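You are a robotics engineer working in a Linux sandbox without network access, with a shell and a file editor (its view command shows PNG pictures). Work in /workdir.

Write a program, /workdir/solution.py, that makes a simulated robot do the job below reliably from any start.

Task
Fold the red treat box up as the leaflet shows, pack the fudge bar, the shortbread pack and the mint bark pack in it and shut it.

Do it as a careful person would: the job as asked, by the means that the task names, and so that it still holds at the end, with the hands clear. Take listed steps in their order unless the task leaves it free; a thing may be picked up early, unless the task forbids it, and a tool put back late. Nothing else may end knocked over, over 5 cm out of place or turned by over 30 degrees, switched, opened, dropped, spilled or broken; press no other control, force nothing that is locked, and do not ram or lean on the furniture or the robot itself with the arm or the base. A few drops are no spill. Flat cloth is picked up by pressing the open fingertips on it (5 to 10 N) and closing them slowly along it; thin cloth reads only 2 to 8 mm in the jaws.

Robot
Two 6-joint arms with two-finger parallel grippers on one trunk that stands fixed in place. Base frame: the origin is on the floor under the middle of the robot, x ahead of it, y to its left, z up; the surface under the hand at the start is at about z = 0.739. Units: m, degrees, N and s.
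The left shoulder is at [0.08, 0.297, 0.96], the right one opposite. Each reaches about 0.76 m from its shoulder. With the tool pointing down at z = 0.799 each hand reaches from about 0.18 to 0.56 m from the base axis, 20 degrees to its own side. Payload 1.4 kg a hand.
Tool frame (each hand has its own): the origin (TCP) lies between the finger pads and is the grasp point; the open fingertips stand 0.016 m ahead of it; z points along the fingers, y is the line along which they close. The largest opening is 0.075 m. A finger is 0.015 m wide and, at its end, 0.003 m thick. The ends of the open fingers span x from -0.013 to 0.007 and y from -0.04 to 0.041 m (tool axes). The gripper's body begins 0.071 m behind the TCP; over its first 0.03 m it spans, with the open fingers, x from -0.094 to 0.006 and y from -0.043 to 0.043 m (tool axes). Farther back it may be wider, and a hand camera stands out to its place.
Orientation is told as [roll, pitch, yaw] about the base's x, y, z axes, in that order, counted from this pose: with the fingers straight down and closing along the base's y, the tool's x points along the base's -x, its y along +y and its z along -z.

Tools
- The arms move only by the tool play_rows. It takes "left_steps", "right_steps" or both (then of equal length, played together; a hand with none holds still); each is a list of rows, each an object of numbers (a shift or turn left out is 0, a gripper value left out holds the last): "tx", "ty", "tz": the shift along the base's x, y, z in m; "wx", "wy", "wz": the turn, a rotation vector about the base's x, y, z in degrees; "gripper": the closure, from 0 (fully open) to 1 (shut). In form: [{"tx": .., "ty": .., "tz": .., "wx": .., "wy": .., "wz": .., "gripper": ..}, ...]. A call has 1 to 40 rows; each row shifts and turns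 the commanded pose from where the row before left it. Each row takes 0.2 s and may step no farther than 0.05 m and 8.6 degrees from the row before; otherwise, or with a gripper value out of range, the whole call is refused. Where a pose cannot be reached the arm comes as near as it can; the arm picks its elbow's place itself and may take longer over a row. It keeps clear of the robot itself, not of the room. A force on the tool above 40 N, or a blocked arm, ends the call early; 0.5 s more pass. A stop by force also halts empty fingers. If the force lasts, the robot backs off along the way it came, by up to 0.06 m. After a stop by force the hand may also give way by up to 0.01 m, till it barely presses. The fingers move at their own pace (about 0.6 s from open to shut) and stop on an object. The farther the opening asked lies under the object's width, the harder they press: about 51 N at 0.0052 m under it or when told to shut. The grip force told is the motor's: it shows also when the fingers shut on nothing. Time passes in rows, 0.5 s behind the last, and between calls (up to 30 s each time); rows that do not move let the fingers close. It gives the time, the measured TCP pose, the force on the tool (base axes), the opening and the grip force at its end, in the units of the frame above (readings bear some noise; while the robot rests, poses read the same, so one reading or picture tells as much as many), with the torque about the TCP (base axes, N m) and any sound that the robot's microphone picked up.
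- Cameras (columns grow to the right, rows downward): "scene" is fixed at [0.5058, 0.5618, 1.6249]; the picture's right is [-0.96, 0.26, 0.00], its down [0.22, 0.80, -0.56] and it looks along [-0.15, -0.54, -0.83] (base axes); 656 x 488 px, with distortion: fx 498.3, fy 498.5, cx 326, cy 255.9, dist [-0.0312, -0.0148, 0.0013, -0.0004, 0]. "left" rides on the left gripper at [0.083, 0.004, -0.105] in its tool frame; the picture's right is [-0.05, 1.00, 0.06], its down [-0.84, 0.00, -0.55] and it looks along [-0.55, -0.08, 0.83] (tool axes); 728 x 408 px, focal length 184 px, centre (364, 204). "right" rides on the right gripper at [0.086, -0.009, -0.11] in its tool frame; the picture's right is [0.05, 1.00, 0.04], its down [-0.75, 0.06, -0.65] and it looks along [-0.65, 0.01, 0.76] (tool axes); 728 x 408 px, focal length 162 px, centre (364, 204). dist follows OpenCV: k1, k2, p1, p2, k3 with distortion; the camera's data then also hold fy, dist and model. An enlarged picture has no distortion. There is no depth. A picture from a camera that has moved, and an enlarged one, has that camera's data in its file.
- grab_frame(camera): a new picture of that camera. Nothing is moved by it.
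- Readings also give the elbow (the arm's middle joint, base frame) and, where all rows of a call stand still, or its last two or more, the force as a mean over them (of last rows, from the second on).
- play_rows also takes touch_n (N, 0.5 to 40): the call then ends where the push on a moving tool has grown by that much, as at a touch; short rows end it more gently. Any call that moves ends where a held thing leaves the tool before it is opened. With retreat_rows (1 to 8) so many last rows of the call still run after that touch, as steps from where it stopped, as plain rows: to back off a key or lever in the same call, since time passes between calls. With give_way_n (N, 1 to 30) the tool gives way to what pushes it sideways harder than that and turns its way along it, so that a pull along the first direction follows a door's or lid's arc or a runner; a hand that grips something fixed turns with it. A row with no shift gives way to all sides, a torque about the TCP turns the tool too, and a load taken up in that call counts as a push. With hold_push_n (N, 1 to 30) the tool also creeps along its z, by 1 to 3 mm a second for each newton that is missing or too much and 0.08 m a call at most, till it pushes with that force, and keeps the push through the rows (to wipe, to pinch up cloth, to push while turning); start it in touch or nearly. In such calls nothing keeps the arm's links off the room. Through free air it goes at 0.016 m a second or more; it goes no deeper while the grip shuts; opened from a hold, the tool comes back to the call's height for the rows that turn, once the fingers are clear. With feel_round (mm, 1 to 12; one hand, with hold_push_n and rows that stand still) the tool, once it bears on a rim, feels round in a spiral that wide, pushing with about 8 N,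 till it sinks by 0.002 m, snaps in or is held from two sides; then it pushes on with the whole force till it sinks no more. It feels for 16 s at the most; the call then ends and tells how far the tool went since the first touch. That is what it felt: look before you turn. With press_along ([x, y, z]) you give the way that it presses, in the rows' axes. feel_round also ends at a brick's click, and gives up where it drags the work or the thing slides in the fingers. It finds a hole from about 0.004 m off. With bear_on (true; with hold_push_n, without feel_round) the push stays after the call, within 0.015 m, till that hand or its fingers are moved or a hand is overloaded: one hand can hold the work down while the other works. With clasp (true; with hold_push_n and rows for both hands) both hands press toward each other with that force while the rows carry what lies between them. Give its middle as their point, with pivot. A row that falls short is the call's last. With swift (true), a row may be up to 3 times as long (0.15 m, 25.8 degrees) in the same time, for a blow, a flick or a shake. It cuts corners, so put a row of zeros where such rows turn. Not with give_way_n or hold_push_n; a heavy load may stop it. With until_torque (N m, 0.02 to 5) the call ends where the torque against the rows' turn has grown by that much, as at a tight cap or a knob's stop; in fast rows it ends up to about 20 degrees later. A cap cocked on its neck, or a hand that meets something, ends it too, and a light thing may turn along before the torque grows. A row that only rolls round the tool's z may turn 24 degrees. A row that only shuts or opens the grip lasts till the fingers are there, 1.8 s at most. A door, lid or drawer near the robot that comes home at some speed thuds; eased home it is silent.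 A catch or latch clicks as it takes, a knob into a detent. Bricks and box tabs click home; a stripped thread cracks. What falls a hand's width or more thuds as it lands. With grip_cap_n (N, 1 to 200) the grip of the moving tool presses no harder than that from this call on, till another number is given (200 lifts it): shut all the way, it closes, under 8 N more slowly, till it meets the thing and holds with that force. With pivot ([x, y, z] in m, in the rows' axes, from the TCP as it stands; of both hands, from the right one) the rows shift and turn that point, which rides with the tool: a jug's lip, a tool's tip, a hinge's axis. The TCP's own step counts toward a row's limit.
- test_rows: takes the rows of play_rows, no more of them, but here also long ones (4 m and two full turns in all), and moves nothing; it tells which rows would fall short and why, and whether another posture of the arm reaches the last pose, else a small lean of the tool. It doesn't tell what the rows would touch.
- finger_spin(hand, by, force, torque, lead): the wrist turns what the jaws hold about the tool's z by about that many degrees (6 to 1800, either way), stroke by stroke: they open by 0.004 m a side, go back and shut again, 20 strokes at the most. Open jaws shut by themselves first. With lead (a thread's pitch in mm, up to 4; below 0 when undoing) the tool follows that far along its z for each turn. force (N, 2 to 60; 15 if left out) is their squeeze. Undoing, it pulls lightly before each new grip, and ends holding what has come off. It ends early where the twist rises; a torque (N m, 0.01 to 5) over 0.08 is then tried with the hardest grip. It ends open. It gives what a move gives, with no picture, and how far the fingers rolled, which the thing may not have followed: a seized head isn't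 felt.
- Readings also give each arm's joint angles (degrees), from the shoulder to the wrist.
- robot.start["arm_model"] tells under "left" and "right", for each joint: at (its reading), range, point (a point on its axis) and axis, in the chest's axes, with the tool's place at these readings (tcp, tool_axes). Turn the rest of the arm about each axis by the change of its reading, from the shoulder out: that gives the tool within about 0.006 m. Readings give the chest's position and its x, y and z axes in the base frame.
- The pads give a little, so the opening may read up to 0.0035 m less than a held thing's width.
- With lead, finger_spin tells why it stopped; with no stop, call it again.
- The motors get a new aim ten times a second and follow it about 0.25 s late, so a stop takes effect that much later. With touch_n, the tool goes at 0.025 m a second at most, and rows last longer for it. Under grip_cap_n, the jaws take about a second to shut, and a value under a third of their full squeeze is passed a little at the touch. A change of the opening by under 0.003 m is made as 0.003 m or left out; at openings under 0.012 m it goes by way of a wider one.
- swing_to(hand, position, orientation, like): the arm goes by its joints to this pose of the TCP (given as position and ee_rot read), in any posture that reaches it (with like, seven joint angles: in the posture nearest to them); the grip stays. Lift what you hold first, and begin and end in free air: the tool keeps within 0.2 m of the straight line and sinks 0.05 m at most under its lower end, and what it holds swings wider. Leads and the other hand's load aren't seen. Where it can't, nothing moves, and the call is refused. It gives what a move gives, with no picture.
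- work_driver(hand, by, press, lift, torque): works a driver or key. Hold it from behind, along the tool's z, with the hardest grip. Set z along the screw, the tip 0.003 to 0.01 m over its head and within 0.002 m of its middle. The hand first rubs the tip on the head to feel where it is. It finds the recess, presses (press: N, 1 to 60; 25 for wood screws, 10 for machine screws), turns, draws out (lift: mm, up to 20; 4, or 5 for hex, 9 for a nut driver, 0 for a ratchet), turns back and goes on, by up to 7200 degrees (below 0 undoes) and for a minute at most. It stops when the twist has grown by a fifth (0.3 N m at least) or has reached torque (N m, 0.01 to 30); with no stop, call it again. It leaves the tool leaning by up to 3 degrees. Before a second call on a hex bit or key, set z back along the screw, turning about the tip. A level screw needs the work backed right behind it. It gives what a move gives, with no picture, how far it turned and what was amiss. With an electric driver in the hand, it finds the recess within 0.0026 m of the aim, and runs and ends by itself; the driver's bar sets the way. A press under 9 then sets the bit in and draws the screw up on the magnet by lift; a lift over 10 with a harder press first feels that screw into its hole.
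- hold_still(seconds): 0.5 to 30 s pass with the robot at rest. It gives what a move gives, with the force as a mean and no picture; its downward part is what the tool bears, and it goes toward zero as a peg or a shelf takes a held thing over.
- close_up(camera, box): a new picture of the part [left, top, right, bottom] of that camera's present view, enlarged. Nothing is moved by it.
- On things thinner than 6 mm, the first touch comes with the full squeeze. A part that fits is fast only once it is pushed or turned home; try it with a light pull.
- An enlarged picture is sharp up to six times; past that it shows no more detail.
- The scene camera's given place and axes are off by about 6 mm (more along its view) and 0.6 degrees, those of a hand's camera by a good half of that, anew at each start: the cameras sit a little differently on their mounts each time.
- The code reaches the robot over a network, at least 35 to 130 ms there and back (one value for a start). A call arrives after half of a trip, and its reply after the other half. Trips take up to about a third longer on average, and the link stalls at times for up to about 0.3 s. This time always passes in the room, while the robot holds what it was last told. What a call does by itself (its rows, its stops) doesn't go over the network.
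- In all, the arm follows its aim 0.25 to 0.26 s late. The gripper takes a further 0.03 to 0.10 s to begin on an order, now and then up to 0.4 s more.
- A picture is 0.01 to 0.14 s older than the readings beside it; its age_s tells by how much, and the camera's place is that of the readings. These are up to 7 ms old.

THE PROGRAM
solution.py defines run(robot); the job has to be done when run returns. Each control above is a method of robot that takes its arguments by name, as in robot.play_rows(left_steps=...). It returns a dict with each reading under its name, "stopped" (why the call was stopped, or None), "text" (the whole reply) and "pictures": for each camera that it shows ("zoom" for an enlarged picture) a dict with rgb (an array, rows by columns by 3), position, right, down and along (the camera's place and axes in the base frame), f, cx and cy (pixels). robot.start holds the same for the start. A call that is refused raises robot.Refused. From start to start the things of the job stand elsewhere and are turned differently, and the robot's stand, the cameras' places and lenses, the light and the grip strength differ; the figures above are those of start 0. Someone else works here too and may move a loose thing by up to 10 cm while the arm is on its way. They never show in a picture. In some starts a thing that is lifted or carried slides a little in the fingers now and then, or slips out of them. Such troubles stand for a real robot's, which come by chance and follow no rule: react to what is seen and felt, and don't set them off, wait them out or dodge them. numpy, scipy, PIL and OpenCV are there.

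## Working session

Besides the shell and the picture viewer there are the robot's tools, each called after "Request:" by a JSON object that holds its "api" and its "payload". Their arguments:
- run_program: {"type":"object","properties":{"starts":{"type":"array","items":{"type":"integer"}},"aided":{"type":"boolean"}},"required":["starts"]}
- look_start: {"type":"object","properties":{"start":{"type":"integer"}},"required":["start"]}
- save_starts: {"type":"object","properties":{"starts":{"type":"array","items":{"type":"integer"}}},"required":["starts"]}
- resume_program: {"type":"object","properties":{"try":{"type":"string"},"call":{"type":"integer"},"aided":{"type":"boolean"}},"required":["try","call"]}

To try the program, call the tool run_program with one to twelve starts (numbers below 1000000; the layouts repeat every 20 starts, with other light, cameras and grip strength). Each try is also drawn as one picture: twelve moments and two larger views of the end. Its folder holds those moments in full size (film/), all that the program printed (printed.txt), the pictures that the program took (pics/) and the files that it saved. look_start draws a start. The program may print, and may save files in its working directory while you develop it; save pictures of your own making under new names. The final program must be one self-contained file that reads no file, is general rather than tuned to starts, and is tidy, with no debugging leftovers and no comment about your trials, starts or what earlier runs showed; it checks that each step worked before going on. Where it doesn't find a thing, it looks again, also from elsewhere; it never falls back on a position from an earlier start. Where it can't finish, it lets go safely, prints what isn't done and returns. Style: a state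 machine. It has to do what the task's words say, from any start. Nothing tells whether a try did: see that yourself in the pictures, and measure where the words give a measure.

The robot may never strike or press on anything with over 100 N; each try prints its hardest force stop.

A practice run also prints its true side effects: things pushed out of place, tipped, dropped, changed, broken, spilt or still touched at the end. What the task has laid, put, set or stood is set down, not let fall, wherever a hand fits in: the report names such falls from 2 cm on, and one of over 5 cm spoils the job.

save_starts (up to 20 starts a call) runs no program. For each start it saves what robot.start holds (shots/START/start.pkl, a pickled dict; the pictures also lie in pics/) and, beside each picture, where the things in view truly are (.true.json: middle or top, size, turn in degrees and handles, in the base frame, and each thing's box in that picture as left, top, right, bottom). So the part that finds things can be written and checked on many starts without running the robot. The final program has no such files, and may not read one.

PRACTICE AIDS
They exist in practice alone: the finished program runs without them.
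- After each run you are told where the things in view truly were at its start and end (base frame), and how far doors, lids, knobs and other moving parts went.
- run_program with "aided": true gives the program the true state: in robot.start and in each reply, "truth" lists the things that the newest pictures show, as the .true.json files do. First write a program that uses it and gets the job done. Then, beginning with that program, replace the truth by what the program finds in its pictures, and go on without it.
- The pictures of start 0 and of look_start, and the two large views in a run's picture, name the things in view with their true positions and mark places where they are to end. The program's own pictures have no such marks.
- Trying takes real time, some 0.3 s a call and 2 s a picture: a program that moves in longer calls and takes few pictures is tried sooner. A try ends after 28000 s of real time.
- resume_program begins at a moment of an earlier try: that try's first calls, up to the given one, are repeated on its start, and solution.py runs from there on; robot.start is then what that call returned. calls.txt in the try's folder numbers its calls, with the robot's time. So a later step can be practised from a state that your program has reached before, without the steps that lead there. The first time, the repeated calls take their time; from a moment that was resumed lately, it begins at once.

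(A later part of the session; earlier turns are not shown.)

Request:
{"api": "run_program", "payload": {"starts": [49,63,51,52,53,54,55,56,57,58], "aided": true}}

```text
start 49: the program ran to its end; ended at 1312 s after 744 calls; force stops 0; side effects: none; picture: runs/095_start49/film.png
truly, at the start (base frame, m): red treat box middle [0.438, 0.17, 0.735], turned -140.0 degrees; fudge bar middle [0.628, 0.537, 0.743], turned -41.0 degrees; red treat box inside top [0.439, 0.169, 0.737], turned -140.0 degrees; shortbread pack middle [0.409, 0.458, 0.744], turned -118.0 degrees; mint bark pack middle [0.588, -0.238, 0.744], turned -121.0 degrees; red treat box right side middle [0.353, 0.099, 0.735], turned to 0.0 degrees (shut 90.0, open 0.0); red treat box inner wall middle [0.329, 0.302, 0.735], turned to 0.0 degrees (shut 90.0, open 0.0); red treat box wall top middle [0.346, 0.281, 0.735], turned to -0.0 degrees (shut 90.0, open 0.0); red treat box right back ear middle [0.427, 0.01, 0.735], turned to 0.0 degrees (shut 90.0, open 0.0); red treat box front wall middle [0.364, 0.26, 0.735], turned to -0.0 degrees (shut 90.0, open 0.0); red treat box right front ear middle [0.278, 0.189, 0.735], turned to -0.0 degrees (shut 90.0, open 0.0); red treat box left front ear middle [0.449, 0.331, 0.735], turned to -0.0 degrees (shut 90.0, open 0.0); red treat box right lid wing middle [0.508, -0.072, 0.735], turned to 0.0 degrees (shut 90.0, open 0.0); red treat box back wall middle [0.513, 0.081, 0.735], turned to -0.0 degrees (shut 90.0, open 0.0); red treat box left side middle [0.524, 0.241, 0.735], turned to 0.0 degrees (shut 90.0, open 0.0); red treat box lid middle [0.584, -0.005, 0.735], turned to 0.0 degrees (shut 90.0, open 0.0)
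truly, at the end (base frame, m): red treat box middle [0.449, 0.081, 0.735], turned -178.0 degrees
truly, parts that move: red treat box right side turns from 90 (shut) to 0 (open) degrees: 0 at the start, 0 to 149.8 on the way, 89.7 at the end; red treat box inner wall turns from 90 (shut) to 0 (open) degrees: 0 at the start, 0 to 124.7 on the way, 94.6 at the end; red treat box wall top turns from 90 (shut) to 0 (open) degrees: -0 at the start, -0 to 86.6 on the way, 84.5 at the end; red treat box right back ear turns from 90 (shut) to 0 (open) degrees: 0 at the start, -31.9 to 172 on the way, 89.6 at the end; red treat box front wall turns from 90 (shut) to 0 (open) degrees: -0 at the start, -0 to 90.7 on the way, 89.4 at the end; red treat box right front ear turns from 90 (shut) to 0 (open) degrees: -0 at the start, -31.5 to 171.7 on the way, 89.6 at the end; red treat box left front ear turns from 90 (shut) to 0 (open) degrees: -0 at the start, -30.9 to 158.3 on the way, 89.6 at the end; red treat box right lid wing turns from 90 (shut) to 0 (open) degrees: 0 at the start, 0 to 162.3 on the way, 89 at the end
The box is folded, packed and shut.

start 63: the program ran to its end; ended at 1539 s after 834 calls; force stops 1, the hardest at 40 N; side effects: none; picture: runs/095_start63/film.png
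truly, at the start (base frame, m): red treat box middle [0.46, 0.337, 0.745], turned 158.0 degrees; fudge bar middle [0.641, -0.07, 0.754], turned -170.0 degrees; red treat box inside top [0.459, 0.335, 0.746], turned 158.0 degrees; shortbread pack middle [0.577, 0.656, 0.753], turned 27.0 degrees; mint bark pack middle [0.356, 0.597, 0.753], turned 179.0 degrees; red treat box lid flap middle [0.337, 0.026, 0.745], turned to 0.0 degrees (shut 90.0, open 0.0); red treat box right lid wing middle [0.281, 0.16, 0.745], turned to 0.0 degrees (shut 90.0, open 0.0); red treat box lid middle [0.376, 0.125, 0.745], turned to 0.0 degrees (shut 90.0, open 0.0); red treat box right side middle [0.357, 0.378, 0.745], turned to 0.0 degrees (shut 90.0, open 0.0); red treat box left lid wing middle [0.469, 0.085, 0.745], turned to 0.0 degrees (shut 90.0, open 0.0); red treat box right back ear middle [0.314, 0.27, 0.745], turned to 0.0 degrees (shut 90.0, open 0.0); red treat box right front ear middle [0.4, 0.487, 0.745], turned to -0.0 degrees (shut 90.0, open 0.0); red treat box back wall middle [0.417, 0.229, 0.745], turned to -0.0 degrees (shut 90.0, open 0.0); red treat box front wall middle [0.503, 0.445, 0.745], turned to -0.0 degrees (shut 90.0, open 0.0); red treat box wall top middle [0.513, 0.471, 0.745], turned to -0.0 degrees (shut 90.0, open 0.0); red treat box left back ear middle [0.52, 0.188, 0.745], turned to 0.0 degrees (shut 90.0, open 0.0)
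truly, at the end (base frame, m): red treat box middle [0.405, 0.073, 0.745], turned -175.0 degrees
truly, parts that move: red treat box lid flap turns from 90 (shut) to 0 (open) degrees: 0 at the start, 0 to 108.5 on the way, 85.1 at the end; red treat box right lid wing turns from 90 (shut) to 0 (open) degrees: 0 at the start, 0 to 158.7 on the way, 87.9 at the end; red treat box lid turns from 90 (shut) to 0 (open) degrees: 0 at the start, -1.2 to 94.6 on the way, 94.6 at the end; red treat box right side turns from 90 (shut) to 0 (open) degrees: 0 at the start, 0 to 149.8 on the way, 89.6 at the end; red treat box left lid wing turns from 90 (shut) to 0 (open) degrees: 0 at the start, 0 to 163.9 on the way, 88.9 at the end; red treat box right back ear turns from 90 (shut) to 0 (open) degrees: 0 at the start, -32.2 to 172 on the way, 89.5 at the end; red treat box right front ear turns from 90 (shut) to 0 (open) degrees: -0 at the start, -32 to 167.3 on the way, 89.6 at the end; red treat box back wall turns from 90 (shut) to 0 (open) degrees: -0 at the start, -0.4 to 90.5 on the way, 87.5 at the end
Setback in act: the mint bark pack is not in the jaws.
The box is folded, packed and shut.

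start 51: the program ran to its end; ended at 1240 s after 718 calls; force stops 0; side effects: none; picture: runs/095_start51/film.png
truly, at the start (base frame, m): red treat box middle [0.322, 0.017, 0.734], turned -12.0 degrees; fudge bar middle [0.635, 0.124, 0.743], turned -117.0 degrees; red treat box inside top [0.322, 0.019, 0.736], turned -12.0 degrees; shortbread pack middle [0.256, -0.316, 0.742], turned 33.0 degrees; mint bark pack middle [0.521, 0.318, 0.742], turned -44.0 degrees; red treat box back wall middle [0.347, 0.131, 0.734], turned to -0.0 degrees (shut 90.0, open 0.0); red treat box lid middle [0.371, 0.239, 0.734], turned to 0.0 degrees (shut 90.0, open 0.0); red treat box front wall middle [0.297, -0.096, 0.734], turned to -0.0 degrees (shut 90.0, open 0.0); red treat box wall top middle [0.291, -0.124, 0.734], turned to -0.0 degrees (shut 90.0, open 0.0); red treat box right back ear middle [0.455, 0.106, 0.734], turned to 0.0 degrees (shut 90.0, open 0.0); red treat box left back ear middle [0.239, 0.154, 0.734], turned to 0.0 degrees (shut 90.0, open 0.0); red treat box right lid wing middle [0.47, 0.221, 0.734], turned to 0.0 degrees (shut 90.0, open 0.0); red treat box inner wall middle [0.285, -0.15, 0.734], turned to 0.0 degrees (shut 90.0, open 0.0); red treat box left lid wing middle [0.273, 0.264, 0.734], turned to 0.0 degrees (shut 90.0, open 0.0); red treat box right front ear middle [0.405, -0.121, 0.734], turned to -0.0 degrees (shut 90.0, open 0.0); red treat box left front ear middle [0.188, -0.074, 0.734], turned to -0.0 degrees (shut 90.0, open 0.0)
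truly, at the end (base frame, m): red treat box middle [0.384, -0.064, 0.734], turned 0.0 degrees; spray bottle middle [0.227, -0.524, 0.868], turned 153.0 degrees; copper tumbler middle [0.539, -0.519, 0.817], turned -149.0 degrees; red treat box wall top middle [0.383, -0.153, 0.784], turned to 87.9 degrees (shut 90.0, open 0.0); red treat box left front ear middle [0.326, -0.152, 0.759], turned to 89.6 degrees (shut 90.0, open 0.0); red treat box front wall middle [0.383, -0.156, 0.759], turned to 89.4 degrees (shut 90.0, open 0.0); red treat box inner wall middle [0.383, -0.149, 0.76], turned to 91.2 degrees (shut 90.0, open 0.0)
truly, parts that move: red treat box back wall turns from 90 (shut) to 0 (open) degrees: -0 at the start, -0.1 to 90.5 on the way, 87.6 at the end; red treat box lid turns from 90 (shut) to 0 (open) degrees: 0 at the start, -1.3 to 94.6 on the way, 94.6 at the end; red treat box front wall turns from 90 (shut) to 0 (open) degrees: -0 at the start, -0 to 90.6 on the way, 89.4 at the end; red treat box wall top turns from 90 (shut) to 0 (open) degrees: -0 at the start, -0 to 90 on the way, 87.9 at the end; red treat box right back ear turns from 90 (shut) to 0 (open) degrees: 0 at the start, -35.9 to 172 on the way, 89.5 at the end; red treat box left back ear turns from 90 (shut) to 0 (open) degrees: 0 at the start, -37.4 to 172 on the way, 89.5 at the end; red treat box right lid wing turns from 90 (shut) to 0 (open) degrees: 0 at the start, 0 to 163 on the way, 89.2 at the end; red treat box inner wall turns from 90 (shut) to 0 (open) degrees: 0 at the start, -0.1 to 123 on the way, 91.2 at the end
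Setback in act: the mint bark pack is not in the jaws.
The box is folded, packed and shut.

start 52: the program ran to its end; ended at 1282 s after 716 calls; force stops 0; side effects: none; picture: runs/095_start52/film.png
truly, at the start (base frame, m): red treat box middle [0.407, -0.047, 0.744], turned 14.0 degrees; fudge bar middle [0.301, 0.35, 0.753], turned 14.0 degrees; red treat box inside top [0.407, -0.046, 0.746], turned 14.0 degrees; shortbread pack middle [0.28, -0.368, 0.752], turned -159.0 degrees; mint bark pack middle [0.422, 0.462, 0.752], turned -40.0 degrees; red treat box lid middle [0.353, 0.173, 0.744], turned to 0.0 degrees (shut 90.0, open 0.0); green cup middle [0.24, -0.594, 0.825], turned -90.0 degrees; red treat box lid flap middle [0.328, 0.277, 0.744], turned to 0.0 degrees (shut 90.0, open 0.0); red treat box left lid wing middle [0.254, 0.152, 0.744], turned to 0.0 degrees (shut 90.0, open 0.0); red treat box right lid wing middle [0.451, 0.201, 0.744], turned to 0.0 degrees (shut 90.0, open 0.0); red treat box back wall middle [0.379, 0.066, 0.744], turned to -0.0 degrees (shut 90.0, open 0.0); red treat box left back ear middle [0.272, 0.039, 0.744], turned to 0.0 degrees (shut 90.0, open 0.0); red treat box right back ear middle [0.487, 0.091, 0.744], turned to 0.0 degrees (shut 90.0, open 0.0); red treat box left front ear middle [0.327, -0.188, 0.744], turned to -0.0 degrees (shut 90.0, open 0.0); red treat box inner wall middle [0.448, -0.214, 0.744], turned to 0.0 degrees (shut 90.0, open 0.0); red treat box wall top middle [0.441, -0.187, 0.744], turned to -0.0 degrees (shut 90.0, open 0.0)
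truly, at the end (base frame, m): red treat box middle [0.401, -0.059, 0.744], turned 2.0 degrees; green cup middle [0.24, -0.594, 0.825], turned -90.0 degrees
truly, parts that move: red treat box lid turns from 90 (shut) to 0 (open) degrees: 0 at the start, -1.2 to 94.6 on the way, 94.6 at the end; red treat box lid flap turns from 90 (shut) to 0 (open) degrees: 0 at the start, 0 to 117.4 on the way, 85.1 at the end; red treat box left lid wing turns from 90 (shut) to 0 (open) degrees: 0 at the start, 0 to 164.6 on the way, 89.7 at the end; red treat box right lid wing turns from 90 (shut) to 0 (open) degrees: 0 at the start, 0 to 167.6 on the way, 91.2 at the end; red treat box back wall turns from 90 (shut) to 0 (open) degrees: -0 at the start, -0.2 to 90.5 on the way, 87.6 at the end; red treat box left back ear turns from 90 (shut) to 0 (open) degrees: 0 at the start, -69.9 to 172 on the way, 89.5 at the end; red treat box right back ear turns from 90 (shut) to 0 (open) degrees: 0 at the start, -31 to 172 on the way, 89.5 at the end; red treat box left front ear turns from 90 (shut) to 0 (open) degrees: -0 at the start, -70 to 165 on the way, 89.6 at the end
The box is folded, packed and shut.

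start 53: the program ran to its end; ended at 1519 s after 876 calls; force stops 0; side effects: none; picture: runs/095_start53/film.png
truly, at the start (base frame, m): red treat box middle [0.387, -0.123, 0.749], turned -5.0 degrees; fudge bar middle [0.578, 0.21, 0.757], turned 48.0 degrees; red treat box inside top [0.387, -0.121, 0.75], turned -5.0 degrees; shortbread pack middle [0.716, 0.062, 0.757], turned 31.0 degrees; mint bark pack middle [0.326, -0.503, 0.757], turned 126.0 degrees; red treat box left front ear middle [0.267, -0.23, 0.749], turned to -0.0 degrees (shut 90.0, open 0.0); red treat box wall top middle [0.375, -0.266, 0.749], turned to -0.0 degrees (shut 90.0, open 0.0); red treat box front wall middle [0.378, -0.238, 0.749], turned to -0.0 degrees (shut 90.0, open 0.0); red treat box inner wall middle [0.373, -0.294, 0.749], turned to 0.0 degrees (shut 90.0, open 0.0); red treat box left side middle [0.277, -0.113, 0.749], turned to 0.0 degrees (shut 90.0, open 0.0); red treat box right front ear middle [0.488, -0.249, 0.749], turned to -0.0 degrees (shut 90.0, open 0.0); red treat box right side middle [0.498, -0.132, 0.749], turned to 0.0 degrees (shut 90.0, open 0.0); red treat box left back ear middle [0.286, 0.002, 0.749], turned to 0.0 degrees (shut 90.0, open 0.0); red treat box back wall middle [0.397, -0.007, 0.749], turned to -0.0 degrees (shut 90.0, open 0.0); red treat box lid flap middle [0.415, 0.21, 0.749], turned to 0.0 degrees (shut 90.0, open 0.0); red treat box right back ear middle [0.508, -0.017, 0.749], turned to 0.0 degrees (shut 90.0, open 0.0)
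truly, at the end (base frame, m): red treat box middle [0.399, -0.046, 0.749], turned -1.0 degrees; green cup middle [0.476, -0.673, 0.83], turned -49.0 degrees
truly, parts that move: red treat box left front ear turns from 90 (shut) to 0 (open) degrees: -0 at the start, -42.2 to 170.3 on the way, 89.6 at the end; red treat box wall top turns from 90 (shut) to 0 (open) degrees: -0 at the start, -0 to 90.1 on the way, 87.9 at the end; red treat box front wall turns from 90 (shut) to 0 (open) degrees: -0 at the start, -0 to 90.6 on the way, 89.4 at the end; red treat box inner wall turns from 90 (shut) to 0 (open) degrees: 0 at the start, -0.1 to 125.3 on the way, 91.3 at the end; red treat box left side turns from 90 (shut) to 0 (open) degrees: 0 at the start, 0 to 152.6 on the way, 89.6 at the end; red treat box right front ear turns from 90 (shut) to 0 (open) degrees: -0 at the start, -29.9 to 157.4 on the way, 89.6 at the end; red treat box right side turns from 90 (shut) to 0 (open) degrees: 0 at the start, 0 to 149.2 on the way, 89.6 at the end; red treat box left back ear turns from 90 (shut) to 0 (open) degrees: 0 at the start, -42.4 to 172 on the way, 89.5 at the end
The box is folded, packed and shut.

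start 54: the program ran to its end; ended at 1264 s after 721 calls; force stops 1, the hardest at 40 N; side effects: none; picture: runs/095_start54/film.png
truly, at the start (base frame, m): red treat box middle [0.467, 0.115, 0.739], turned 121.0 degrees; fudge bar middle [0.425, 0.552, 0.748], turned -126.0 degrees; red treat box inside top [0.465, 0.115, 0.741], turned 121.0 degrees; shortbread pack middle [0.577, 0.51, 0.748], turned 117.0 degrees; mint bark pack middle [0.344, -0.282, 0.748], turned 62.0 degrees; red treat box lid middle [0.272, -0.002, 0.739], turned to -0.0 degrees (shut 90.0, open 0.0); red treat box lid flap middle [0.181, -0.058, 0.739], turned to -0.0 degrees (shut 90.0, open 0.0); red treat box right lid wing middle [0.217, 0.082, 0.739], turned to 0.0 degrees (shut 90.0, open 0.0); red treat box left lid wing middle [0.322, -0.091, 0.739], turned to 0.0 degrees (shut 90.0, open 0.0); red treat box back wall middle [0.367, 0.055, 0.739], turned to -0.0 degrees (shut 90.0, open 0.0); red treat box right back ear middle [0.31, 0.15, 0.739], turned to 0.0 degrees (shut 90.0, open 0.0); red treat box left back ear middle [0.425, -0.039, 0.739], turned to 0.0 degrees (shut 90.0, open 0.0); red treat box right side middle [0.409, 0.211, 0.739], turned to 0.0 degrees (shut 90.0, open 0.0); red treat box left side middle [0.524, 0.02, 0.739], turned to -0.0 degrees (shut 90.0, open 0.0); red treat box right front ear middle [0.509, 0.271, 0.739], turned to -0.0 degrees (shut 90.0, open 0.0); red treat box front wall middle [0.566, 0.176, 0.739], turned to -0.0 degrees (shut 90.0, open 0.0)
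truly, at the end (base frame, m): red treat box middle [0.394, 0.046, 0.739], turned -175.0 degrees; flour canister middle [0.308, -0.502, 0.798], turned 68.0 degrees; red treat box wall top middle [0.386, 0.134, 0.788], turned to 88.9 degrees (shut 90.0, open 0.0); red treat box front wall middle [0.386, 0.138, 0.764], turned to 89.4 degrees (shut 90.0, open 0.0); red treat box lid flap middle [0.387, 0.126, 0.762], turned to 85.1 degrees (shut 90.0, open 0.0)
truly, parts that move: red treat box lid turns from 90 (shut) to 0 (open) degrees: -0 at the start, -1.4 to 94.6 on the way, 94.6 at the end; red treat box lid flap turns from 90 (shut) to 0 (open) degrees: -0 at the start, -0 to 108.3 on the way, 85.1 at the end; red treat box right lid wing turns from 90 (shut) to 0 (open) degrees: 0 at the start, 0 to 167.3 on the way, 89.7 at the end; red treat box left lid wing turns from 90 (shut) to 0 (open) degrees: 0 at the start, 0 to 164 on the way, 91.3 at the end; red treat box back wall turns from 90 (shut) to 0 (open) degrees: -0 at the start, -0.1 to 90.5 on the way, 87.6 at the end; red treat box right back ear turns from 90 (shut) to 0 (open) degrees: 0 at the start, -37.1 to 171.8 on the way, 89.4 at the end; red treat box left back ear turns from 90 (shut) to 0 (open) degrees: 0 at the start, -36.4 to 172 on the way, 89.7 at the end; red treat box right side turns from 90 (shut) to 0 (open) degrees: 0 at the start, 0 to 151 on the way, 90.1 at the end
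The box is folded, packed and shut.

start 55: the program ran to its end; ended at 1239 s after 720 calls; force stops 1, the hardest at 40 N; side effects: none; picture: runs/095_start55/film.png
truly, at the start (base frame, m): red treat box middle [0.356, -0.129, 0.739], turned 15.0 degrees; fudge bar middle [0.393, 0.325, 0.749], turned -75.0 degrees; red treat box inside top [0.356, -0.127, 0.741], turned 15.0 degrees; shortbread pack middle [0.212, -0.542, 0.749], turned 167.0 degrees; mint bark pack middle [0.544, 0.26, 0.749], turned -123.0 degrees; red treat box lid middle [0.297, 0.091, 0.739], turned to 0.0 degrees (shut 90.0, open 0.0); red treat box left lid wing middle [0.199, 0.068, 0.739], turned to 0.0 degrees (shut 90.0, open 0.0); red treat box left side middle [0.249, -0.158, 0.739], turned to 0.0 degrees (shut 90.0, open 0.0); red treat box back wall middle [0.326, -0.016, 0.739], turned to -0.0 degrees (shut 90.0, open 0.0); red treat box left back ear middle [0.219, -0.046, 0.739], turned to 0.0 degrees (shut 90.0, open 0.0); red treat box left front ear middle [0.28, -0.271, 0.739], turned to -0.0 degrees (shut 90.0, open 0.0); red treat box lid flap middle [0.27, 0.194, 0.739], turned to 0.0 degrees (shut 90.0, open 0.0); red treat box right lid wing middle [0.394, 0.12, 0.739], turned to 0.0 degrees (shut 90.0, open 0.0); red treat box front wall middle [0.386, -0.241, 0.739], turned to -0.0 degrees (shut 90.0, open 0.0); red treat box wall top middle [0.394, -0.268, 0.739], turned to -0.0 degrees (shut 90.0, open 0.0); red treat box right back ear middle [0.433, 0.012, 0.739], turned to 0.0 degrees (shut 90.0, open 0.0)
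truly, at the end (base frame, m): red treat box middle [0.392, -0.014, 0.739], turned 3.0 degrees
truly, parts that move: red treat box lid turns from 90 (shut) to 0 (open) degrees: 0 at the start, -1.2 to 94.6 on the way, 94.6 at the end; red treat box left lid wing turns from 90 (shut) to 0 (open) degrees: 0 at the start, 0 to 166.3 on the way, 92.9 at the end; red treat box left side turns from 90 (shut) to 0 (open) degrees: 0 at the start, 0 to 149.4 on the way, 89.6 at the end; red treat box back wall turns from 90 (shut) to 0 (open) degrees: -0 at the start, -0.6 to 90.5 on the way, 87.6 at the end; red treat box left back ear turns from 90 (shut) to 0 (open) degrees: 0 at the start, -31.4 to 172 on the way, 89.5 at the end; red treat box left front ear turns from 90 (shut) to 0 (open) degrees: -0 at the start, -30.9 to 166.5 on the way, 89.6 at the end; red treat box lid flap turns from 90 (shut) to 0 (open) degrees: 0 at the start, 0 to 109.9 on the way, 85.1 at the end; red treat box right lid wing turns from 90 (shut) to 0 (open) degrees: 0 at the start, 0 to 168.5 on the way, 90 at the end
The box is folded, packed and shut.

start 56: the program ran to its end; ended at 948 s after 505 calls; force stops 1, the hardest at 40 N; side effects: none; picture: runs/095_start56/film.png
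truly, at the start (base frame, m): red treat box middle [0.444, 0.017, 0.741], turned 178.0 degrees; fudge bar middle [0.472, -0.37, 0.748], turned -177.0 degrees; red treat box inside top [0.444, 0.015, 0.742], turned 178.0 degrees; shortbread pack middle [0.457, 0.306, 0.749], turned 84.0 degrees; mint bark pack middle [0.377, 0.349, 0.749], turned -115.0 degrees; red treat box right back ear middle [0.33, -0.096, 0.741], turned to 0.0 degrees (shut 90.0, open 0.0); red treat box right side middle [0.333, 0.02, 0.741], turned to 0.0 degrees (shut 90.0, open 0.0); red treat box back wall middle [0.441, -0.1, 0.741], turned to -0.0 degrees (shut 90.0, open 0.0); red treat box right front ear middle [0.336, 0.137, 0.741], turned to -0.0 degrees (shut 90.0, open 0.0); red treat box right lid wing middle [0.337, -0.211, 0.741], turned to 0.0 degrees (shut 90.0, open 0.0); red treat box lid middle [0.438, -0.211, 0.741], turned to 0.0 degrees (shut 90.0, open 0.0); red treat box front wall middle [0.447, 0.133, 0.741], turned to -0.0 degrees (shut 90.0, open 0.0); red treat box wall top middle [0.448, 0.161, 0.741], turned to -0.0 degrees (shut 90.0, open 0.0); red treat box inner wall middle [0.449, 0.188, 0.741], turned to 0.0 degrees (shut 90.0, open 0.0); red treat box left back ear middle [0.552, -0.102, 0.741], turned to 0.0 degrees (shut 90.0, open 0.0); red treat box left side middle [0.555, 0.014, 0.741], turned to 0.0 degrees (shut 90.0, open 0.0)
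truly, at the end (base frame, m): red treat box middle [0.414, -0.029, 0.741], turned -175.0 degrees; fudge bar middle [0.506, -0.465, 0.748], turned 160.0 degrees; red treat box inside top [0.414, -0.031, 0.742], turned -175.0 degrees; shortbread pack middle [0.457, 0.306, 0.749], turned 84.0 degrees; mint bark pack middle [0.377, 0.349, 0.749], turned -115.0 degrees; green cup middle [0.427, 0.508, 0.822], turned 109.0 degrees; red treat box lid flap middle [0.442, -0.362, 0.741], turned to 0.0 degrees (shut 90.0, open 0.0); red treat box right lid wing middle [0.333, -0.267, 0.741], turned to 0.0 degrees (shut 90.0, open 0.0)
truly, parts that move: red treat box right back ear turns from 90 (shut) to 0 (open) degrees: 0 at the start, -36.4 to 0.8 on the way, -7.7 at the end; red treat box right side turns from 90 (shut) to 0 (open) degrees: 0 at the start, 0 to 150.7 on the way, 85.1 at the end; red treat box back wall turns from 90 (shut) to 0 (open) degrees: -0 at the start, -0.1 to 0.1 on the way, 0 at the end; red treat box right front ear turns from 90 (shut) to 0 (open) degrees: -0 at the start, -36 to 167.8 on the way, 87.9 at the end; red treat box right lid wing turns from 90 (shut) to 0 (open) degrees: 0 at the start, 0 to 0 on the way, 0 at the end; red treat box lid turns from 90 (shut) to 0 (open) degrees: 0 at the start, -0.1 to 0.1 on the way, 0 at the end; red treat box front wall turns from 90 (shut) to 0 (open) degrees: -0 at the start, -0.1 to 0.3 on the way, -0.1 at the end; red treat box wall top turns from 90 (shut) to 0 (open) degrees: -0 at the start, -0 to 13.8 on the way, 0.8 at the end
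Setback in act: a hand fell short of its path.
Setback in check: a hand fell short of its path.
Setback in check: the box cannot be made out.
Setback in check: the box cannot be made out.
Setback in check: the box cannot be made out.
Setback in check: the box cannot be made out.
Setback in check: the box cannot be made out.
Setback in check: the box cannot be made out.
Not done: raise the front wall and roll the inner wall over; fold a back ear in; fold a back ear in; fold a lid wing up; fold a lid wing up; fold the lid flap up; crease the back wall; raise the back wall; pack the mint bark pack; pack the shortbread pack; pack the fudge bar; shut the lid; push the box wholly onto the table.

start 57: the program ran to its end; ended at 1243 s after 705 calls; force stops 0; side effects: none; picture: runs/095_start57/film.png
truly, at the start (base frame, m): red treat box middle [0.437, -0.047, 0.733], turned 129.0 degrees; fudge bar middle [0.416, 0.295, 0.742], turned 118.0 degrees; red treat box inside top [0.436, -0.048, 0.735], turned 129.0 degrees; shortbread pack middle [0.501, 0.282, 0.741], turned 117.0 degrees; mint bark pack middle [0.384, -0.506, 0.741], turned 122.0 degrees; red treat box back wall middle [0.346, -0.12, 0.733], turned to -0.0 degrees (shut 90.0, open 0.0); red treat box right back ear middle [0.278, -0.033, 0.733], turned to 0.0 degrees (shut 90.0, open 0.0); red treat box lid middle [0.26, -0.189, 0.733], turned to -0.0 degrees (shut 90.0, open 0.0); red treat box right front ear middle [0.46, 0.113, 0.733], turned to -0.0 degrees (shut 90.0, open 0.0); red treat box right side middle [0.368, 0.039, 0.733], turned to 0.0 degrees (shut 90.0, open 0.0); red treat box right lid wing middle [0.194, -0.112, 0.733], turned to 0.0 degrees (shut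 90.0, open 0.0); red treat box left back ear middle [0.416, -0.206, 0.733], turned to 0.0 degrees (shut 90.0, open 0.0); red treat box left lid wing middle [0.32, -0.27, 0.733], turned to 0.0 degrees (shut 90.0, open 0.0); red treat box left side middle [0.507, -0.134, 0.733], turned to 0.0 degrees (shut 90.0, open 0.0); red treat box lid flap middle [0.177, -0.256, 0.733], turned to 0.0 degrees (shut 90.0, open 0.0); red treat box front wall middle [0.528, 0.025, 0.733], turned to -0.0 degrees (shut 90.0, open 0.0)
truly, at the end (base frame, m): red treat box middle [0.401, 0.019, 0.733], turned 176.0 degrees; red treat box inside top [0.401, 0.017, 0.735], turned 176.0 degrees; cleaner bottle middle [0.436, -0.672, 0.857], turned 79.0 degrees
truly, parts that move: red treat box back wall turns from 90 (shut) to 0 (open) degrees: -0 at the start, -0.1 to 90.5 on the way, 87.6 at the end; red treat box right back ear turns from 90 (shut) to 0 (open) degrees: 0 at the start, -33.7 to 172 on the way, 89.4 at the end; red treat box lid turns from 90 (shut) to 0 (open) degrees: -0 at the start, -1.3 to 94.6 on the way, 94.6 at the end; red treat box right front ear turns from 90 (shut) to 0 (open) degrees: -0 at the start, -33.2 to 171.8 on the way, 89.6 at the end; red treat box right side turns from 90 (shut) to 0 (open) degrees: 0 at the start, 0 to 149.9 on the way, 89.6 at the end; red treat box right lid wing turns from 90 (shut) to 0 (open) degrees: 0 at the start, 0 to 162.5 on the way, 88.9 at the end; red treat box left back ear turns from 90 (shut) to 0 (open) degrees: 0 at the start, -39.3 to 171.8 on the way, 89.5 at the end; red treat box left lid wing turns from 90 (shut) to 0 (open) degrees: 0 at the start, 0 to 165.8 on the way, 91.5 at the end
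The box is folded, packed and shut.

start 58: the program ran to its end; ended at 1315 s after 735 calls; force stops 0; side effects: none; picture: runs/095_start58/film.png
truly, at the start (base frame, m): red treat box middle [0.415, 0.021, 0.738], turned -177.0 degrees; fudge bar middle [0.545, 0.34, 0.748], turned -110.0 degrees; red treat box inside top [0.415, 0.019, 0.74], turned -177.0 degrees; shortbread pack middle [0.361, -0.53, 0.747], turned -149.0 degrees; mint bark pack middle [0.357, 0.264, 0.747], turned -6.0 degrees; red treat box right back ear middle [0.309, -0.1, 0.738], turned to 0.0 degrees (shut 90.0, open 0.0); red treat box wall top middle [0.408, 0.165, 0.738], turned to -0.0 degrees (shut 90.0, open 0.0); red treat box front wall middle [0.409, 0.137, 0.738], turned to -0.0 degrees (shut 90.0, open 0.0); red treat box inner wall middle [0.407, 0.192, 0.738], turned to 0.0 degrees (shut 90.0, open 0.0); red treat box right front ear middle [0.299, 0.133, 0.738], turned to -0.0 degrees (shut 90.0, open 0.0); red treat box back wall middle [0.42, -0.095, 0.738], turned to -0.0 degrees (shut 90.0, open 0.0); red treat box right side middle [0.304, 0.016, 0.738], turned to 0.0 degrees (shut 90.0, open 0.0); red treat box right lid wing middle [0.324, -0.214, 0.738], turned to 0.0 degrees (shut 90.0, open 0.0); red treat box lid middle [0.425, -0.206, 0.738], turned to 0.0 degrees (shut 90.0, open 0.0); red treat box left front ear middle [0.52, 0.143, 0.738], turned to -0.0 degrees (shut 90.0, open 0.0); red treat box left back ear middle [0.531, -0.09, 0.738], turned to 0.0 degrees (shut 90.0, open 0.0)
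truly, at the end (base frame, m): red treat box middle [0.396, 0.034, 0.738], turned -180.0 degrees; fudge bar middle [0.398, 0.074, 0.751], turned -180.0 degrees; shortbread pack middle [0.392, 0.022, 0.75], turned -179.0 degrees
truly, parts that move: red treat box right back ear turns from 90 (shut) to 0 (open) degrees: 0 at the start, -37 to 172 on the way, 90 at the end; red treat box wall top turns from 90 (shut) to 0 (open) degrees: -0 at the start, -0.1 to 88.9 on the way, 86.9 at the end; red treat box front wall turns from 90 (shut) to 0 (open) degrees: -0 at the start, -0.1 to 90.6 on the way, 89.4 at the end; red treat box inner wall turns from 90 (shut) to 0 (open) degrees: 0 at the start, 0 to 133.4 on the way, 92.2 at the end; red treat box right front ear turns from 90 (shut) to 0 (open) degrees: -0 at the start, -36.5 to 167.2 on the way, 89.6 at the end; red treat box back wall turns from 90 (shut) to 0 (open) degrees: -0 at the start, -0.3 to 90.5 on the way, 87.6 at the end; red treat box right side turns from 90 (shut) to 0 (open) degrees: 0 at the start, 0 to 150.9 on the way, 89.6 at the end; red treat box right lid wing turns from 90 (shut) to 0 (open) degrees: 0 at the start, 0 to 162.4 on the way, 90.1 at the end
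The box is folded, packed and shut.
```

```bash
cd /workdir; python3 dev/brief.py 095 | cut -c1-420; awk '/Fold:inner/{p=1} p' runs/095_start56/out.txt | grep -v '^why' | cut -c1-250 | tail -n +22 | head -70
```

```text
095_start49 |81 side+ 15 32 58 78 85 |149 ^mbp |170 Drag |183 side- 24 34 59 79 85 |244 Drag |255 fe+ 90 |278 fe- 82 |301 inner 4 10 |329 Front clk clk |381 be+ 91 |404 be- 88 |426 wing+ 24 41 80 89 |477 wing- 24 35 89 94 |530 flap 26 57 |556 Lift |579 Stand |598 mbp |619 sp |642 ^fb |661 fb |680 Shut |729 Nudge [The box is folded, packed and shut.] END 744 t1311 inner=95 top=84 lid=95 flap=85 wing-=94 

095_start51 |80 side+ 22 29 37 68 86 |144 ^mbp |165 Drag |176 side- 22 36 61 80 86 |243 fe+ 122/82 82 |270 fe- 89 |293 inner 5 10 |320 Front clk clk |372 be+ 90 |395 be- 91 |418 wing+ 25 76 90 |459 wing- 28 79 93 |500 flap 30 60 |526 Lift |549 Stand |568 mbp [act: the mint bark pack is not in the jaws.] |606 sp |629 ^fb |650 fb |671 Shut [The box is folded, packed and shut.] END 718 t1239 lid=95 flap=85 

095_start52 |80 side- 16 31 61 79 86 91 |161 Drag |172 side+ 8 20 26 32 62 82 86 |257 fe+ 85 |280 fe- 86 |303 inner 5 10 |329 Front clk clk |377 be+ 91 |400 be- 91 |423 wing+ 27 77 92 |462 wing- 20 37 80 92 |516 flap 9/23 20/33 63 |554 Lift |577 Stand |596 mbp |616 sp |639 fb |662 Shut [The box is folded, packed and shut.] END 716 t1281 lid=95 flap=85 

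095_start53 |80 side+ 18 31 40 72 85 |138 ^fb |158 Drag |171 side- 21 34 60 78 85 88 |249 fe+ 82 |272 fe- 89 |295 inner 5 10 |321 Front clk clk |381 be+ 90 |404 be- 90 |427 wing+ 25 78 91 |465 wing- 28 62 87 92 |520 flap 28 37/43 59 |557 Lift |580 Stand |599 mbp |620 Hook:sp |631 ^sp |651 sp |671 ^fb |796 Drag |807 fb |828 Shut [The box is folded, packed and shut.] END 876 t1519 flap=85 lid=95 

095_start54 |80 side+ 21 32 62 82 87 |148 Drag |161 side- 19 32 F40 45 74 84 87 |239 fe+ 92/86 |262 fe- 87 |285 inner 6 8 |310 Front clk clk |358 be+ NOFIT NOFIT 90 |389 be- 90 |412 wing+ 30 77 93 |457 wing- 29 81 92 |497 flap 30 56 |522 Lift |544 Drag |555 Stand |581 mbp |604 ^sp |625 sp |646 fb |666 Shut flap~74/85* flap~76/85* [The box is folded, packed and shut.] END 721 t1264 lid=95 flap=85 

095_start55 |81 side+ 18 F40 18 26 31 61 80 86 |174 ^mbp |193 ^fb |212 Drag |223 side- 21 30 61 79 85 |295 fe+ 88 |317 fe- 87 |339 inner 5 |353 Front clk clk |401 be+ 90 |424 be- 90 |446 wing+ 28 75 92 |487 wing- 27 79 88 93 |540 flap 29 57 |566 Lift |589 Stand |608 mbp |629 sp |652 fb |673 Shut [The box is folded, packed and shut.] END 720 t1238 lid=95 flap=85 

095_start56 |80 side+ 0 0 0/18 0/18 32 76 84 87 |179 ^fb |198 Drag |211 side- 8 11/18 20/26 33 63 83 87 |293 fe+ 88 |316 fe- 87 |339 inner 7 10 |364 Drag |377 Front be+~-11/-1* F40 [act: a hand fell short of its path.] OOR [check: a hand fell short of its path.] inner~2/12* [check: the box cannot be made out.] inner~2/12* inner~3/12* inner~3/12* [check: the box cannot be made out.] inner~2/12* inner~2/12* [check: the

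095_start57 |80 side+ 22 33 42 72 85 |144 Drag |157 side- 20 31 41 72 84 88 |240 fe+ 90 |263 fe- 83 |286 inner 5 |300 Front clk clk |347 be+ 90 |370 be- 89 |392 wing+ 28 65 85 87 89 |460 wing- 4 26 77 92 |511 flap 29 58 |536 Lift |559 Stand |578 mbp |598 sp |621 fb |642 Shut |690 Nudge [The box is folded, packed and shut.] END 705 t1242 lid=95 flap=85 

095_start58 |81 side+ 18 24 36 62 81 87 |159 ^mbp |176 side- 10 18 30 36 65 83 87 |260 fe+ 88 |283 fe- 87 |306 inner 6 10 |331 Front clk clk |389 be+ 91 |412 be- -9 90 |435 wing+ 28 64 87 92 |489 wing- 5 14 26 71 91 |552 flap 28 59 |578 Lift |600 Stand |619 mbp |642 sp |667 fb |688 Shut [The box is folded, packed and shut.] END 735 t1315 lid=95 flap=85 

095_start63 |81 side- 4 9 27 35 69 83 87 |167 Drag |178 side+ F40 6 21 33 61 74/80 80 85 |259 fe+ 88 |282 fe- 86 |305 inner 3 6 6 |335 Front clk clk |383 be+ 91 91 |410 be- 90 |433 wing+ 2/10 28 81 88 |489 wing- 0/6 28 70 89 |540 flap 6 30 55 |577 Lift |600 Stand |619 mbp [act: the mint bark pack is not in the jaws.] |659 sp |679 Hook:fb |702 ^fb |740 Drag |751 fb |772 Shut |819 Nudge [The box is folded, packed and s

look 370 sr 0.92 (364 -15 -173) 0s
do 372 R(86 59 28) e(-3 -1 0) F(2 1 0) o30/0
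do 373 R(86 59 28) e(-2 -1 0) F(4 2 -1) o2/56 B(368 -17 -173)
do 374 R(75 84 27) e(1 -1 -1) F(0 -3 3) o2/56 B(382 -42 -173)
do 375 R(78 85 72) e(1 -1 -3) F(-1 1 -4) o30/0
look 377 sr 0.91 (381 -38 -174) 0s
MARK 377 Front:_
ACT 377 t749 Front:_ L(-69 -88 115)z(0 0 -100)x(100 0 0)-2 R(88 75 24)z(0 -26 -97)x(0 -97 26)-0
look 383 sr 0.92 (381 -39 -174) 0s
do 385 R(88 76 23) e(0 1 -1) F(5 -1 3) o22/0
do 386 R(88 75 23) e(-1 0 -1) F(4 -1 1) o2/55 be+=-1
do 387 R(88 75 23) e(-1 0 -1) F(-1 0 14) o2/56
look 391 sl 0.88 (381 -39 -173) be+~-11/-1* 0s
do 394 L(53 -205 3) e(3 -1 3) F(5 -8 14)
NOTE ['stopped in row 4 (left hand): the force on the tool passed its limit at 40 N (the readings are from after the stop); the commanded pose is now the mea']
do 395 L(49 -192 6) e(0 0 0) F(0 0 1) B(383 -47 -174)
PRINT Setback in act: a hand fell short of its path.
NOTE ['right hand out of reach, approached as far as the arm can: row 13 (row 13: joint 4 at its end (1 is at the shoulder); short by 0.036 m and 4.0 degrees']
PRINT Setback in check: a hand fell short of its path.
look 407 sl 0.93 (413 -27 -176) front~0/-0 top~1/1* inner~12/12* 2s
look 411 sl 0.95 (413 -27 -176) front~1/-0 top~0/1* inner~13/12* 2s
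look 415 sl 0.94 (413 -27 -176) front~2/-0 top~2/1* inner~2/12* 2s
look 419 sl 0.94 0.20 (414 -28 -176) front~-0/-0 top~1/1* inner~13/12* 3s
PRINT Setback in check: the box cannot be made out.
look 423 sl 0.92 (414 -28 -176) front~0/-0 top~-0/1* inner~12/12* 2s
look 427 sl 0.94 (413 -28 -176) front~2/-0 top~3/1* inner~2/12* 2s
look 431 sl 0.92 (413 -29 -176) front~3/-0 top~3/1* inner~3/12* 2s
look 435 sl 0.87 0.29 (413 -29 -176) front~2/-0 top~3/1* inner~3/12* 3s
PRINT Setback in check: the box cannot be made out.
look 439 sl 0.95 (414 -28 -176) front~0/-0 top~0/1* inner~12/12* 1s
look 443 sl 0.92 (413 -27 -176) front~3/-0 top~3/1* inner~2/12* 2s
look 447 sl 0.96 (413 -28 -176) front~0/-0 top~0/1* inner~13/12* 2s
look 451 sl 0.94 0.16 (414 -28 -176) front~-1/-0 top~2/1* inner~2/12* 3s
PRINT Setback in check: the box cannot be made out.
look 455 sl 0.94 (414 -28 -176) front~0/-0 top~2/1* inner~1/12* 2s
look 459 sl 0.96 (414 -27 -176) front~0/-0 top~5/1* inner~5/12* 2s
look 463 sl 0.94 (415 -27 -176) front~-1/-0 top~1/1* inner~13/12* 2s
look 467 sl 0.96 0.25 (414 -27 -176) front~2/-0 top~4/1* inner~4/12* 3s
PRINT Setback in check: the box cannot be made out.
look 471 sl 0.94 (414 -27 -176) front~2/-0 top~4/1* inner~4/12* 2s
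look 475 sl 0.91 (414 -28 -176) front~0/-0 top~1/1* inner~13/12* 2s
look 479 sl 0.94 (414 -28 -176) front~2/-0 top~-0/1* inner~12/12* 2s
look 483 sl 0.91 0.22 (413 -28 -176) front~2/-0 top~3/1* inner~3/12* 3s
PRINT Setback in check: the box cannot be made out.
look 487 sl 0.95 (414 -28 -176) front~2/-0 top~4/1* inner~3/12* 2s
look 491 sl 0.88 (414 -28 -176) front~3/-0 top~2/1* inner~2/12* 2s
look 495 sl 0.93 (414 -28 -176) front~2/-0* top~-0/1* inner~12/12* 2s
look 499 sl 0.92 0.25 (414 -28 -176) front~1/-0 top~-0/1* inner~12/12* 4s
PRINT Setback in check: the box cannot be made out.
PRINT Not done: raise the front wall and roll the inner wall over; fold a back ear in; fold a back ear in; fold a lid wing up; fold a lid wing up; fold the lid flap up; crease the back wall; raise the back wall; pack the mint bark pack; pack the shor
END 505 t948 be+=-8 side+=85 back=0 fe+=88 wing+=0 lid=0 front=-0 top=1 inner=12 be-=-9 side-=87 wing-=0 flap=0 fe-=86
```

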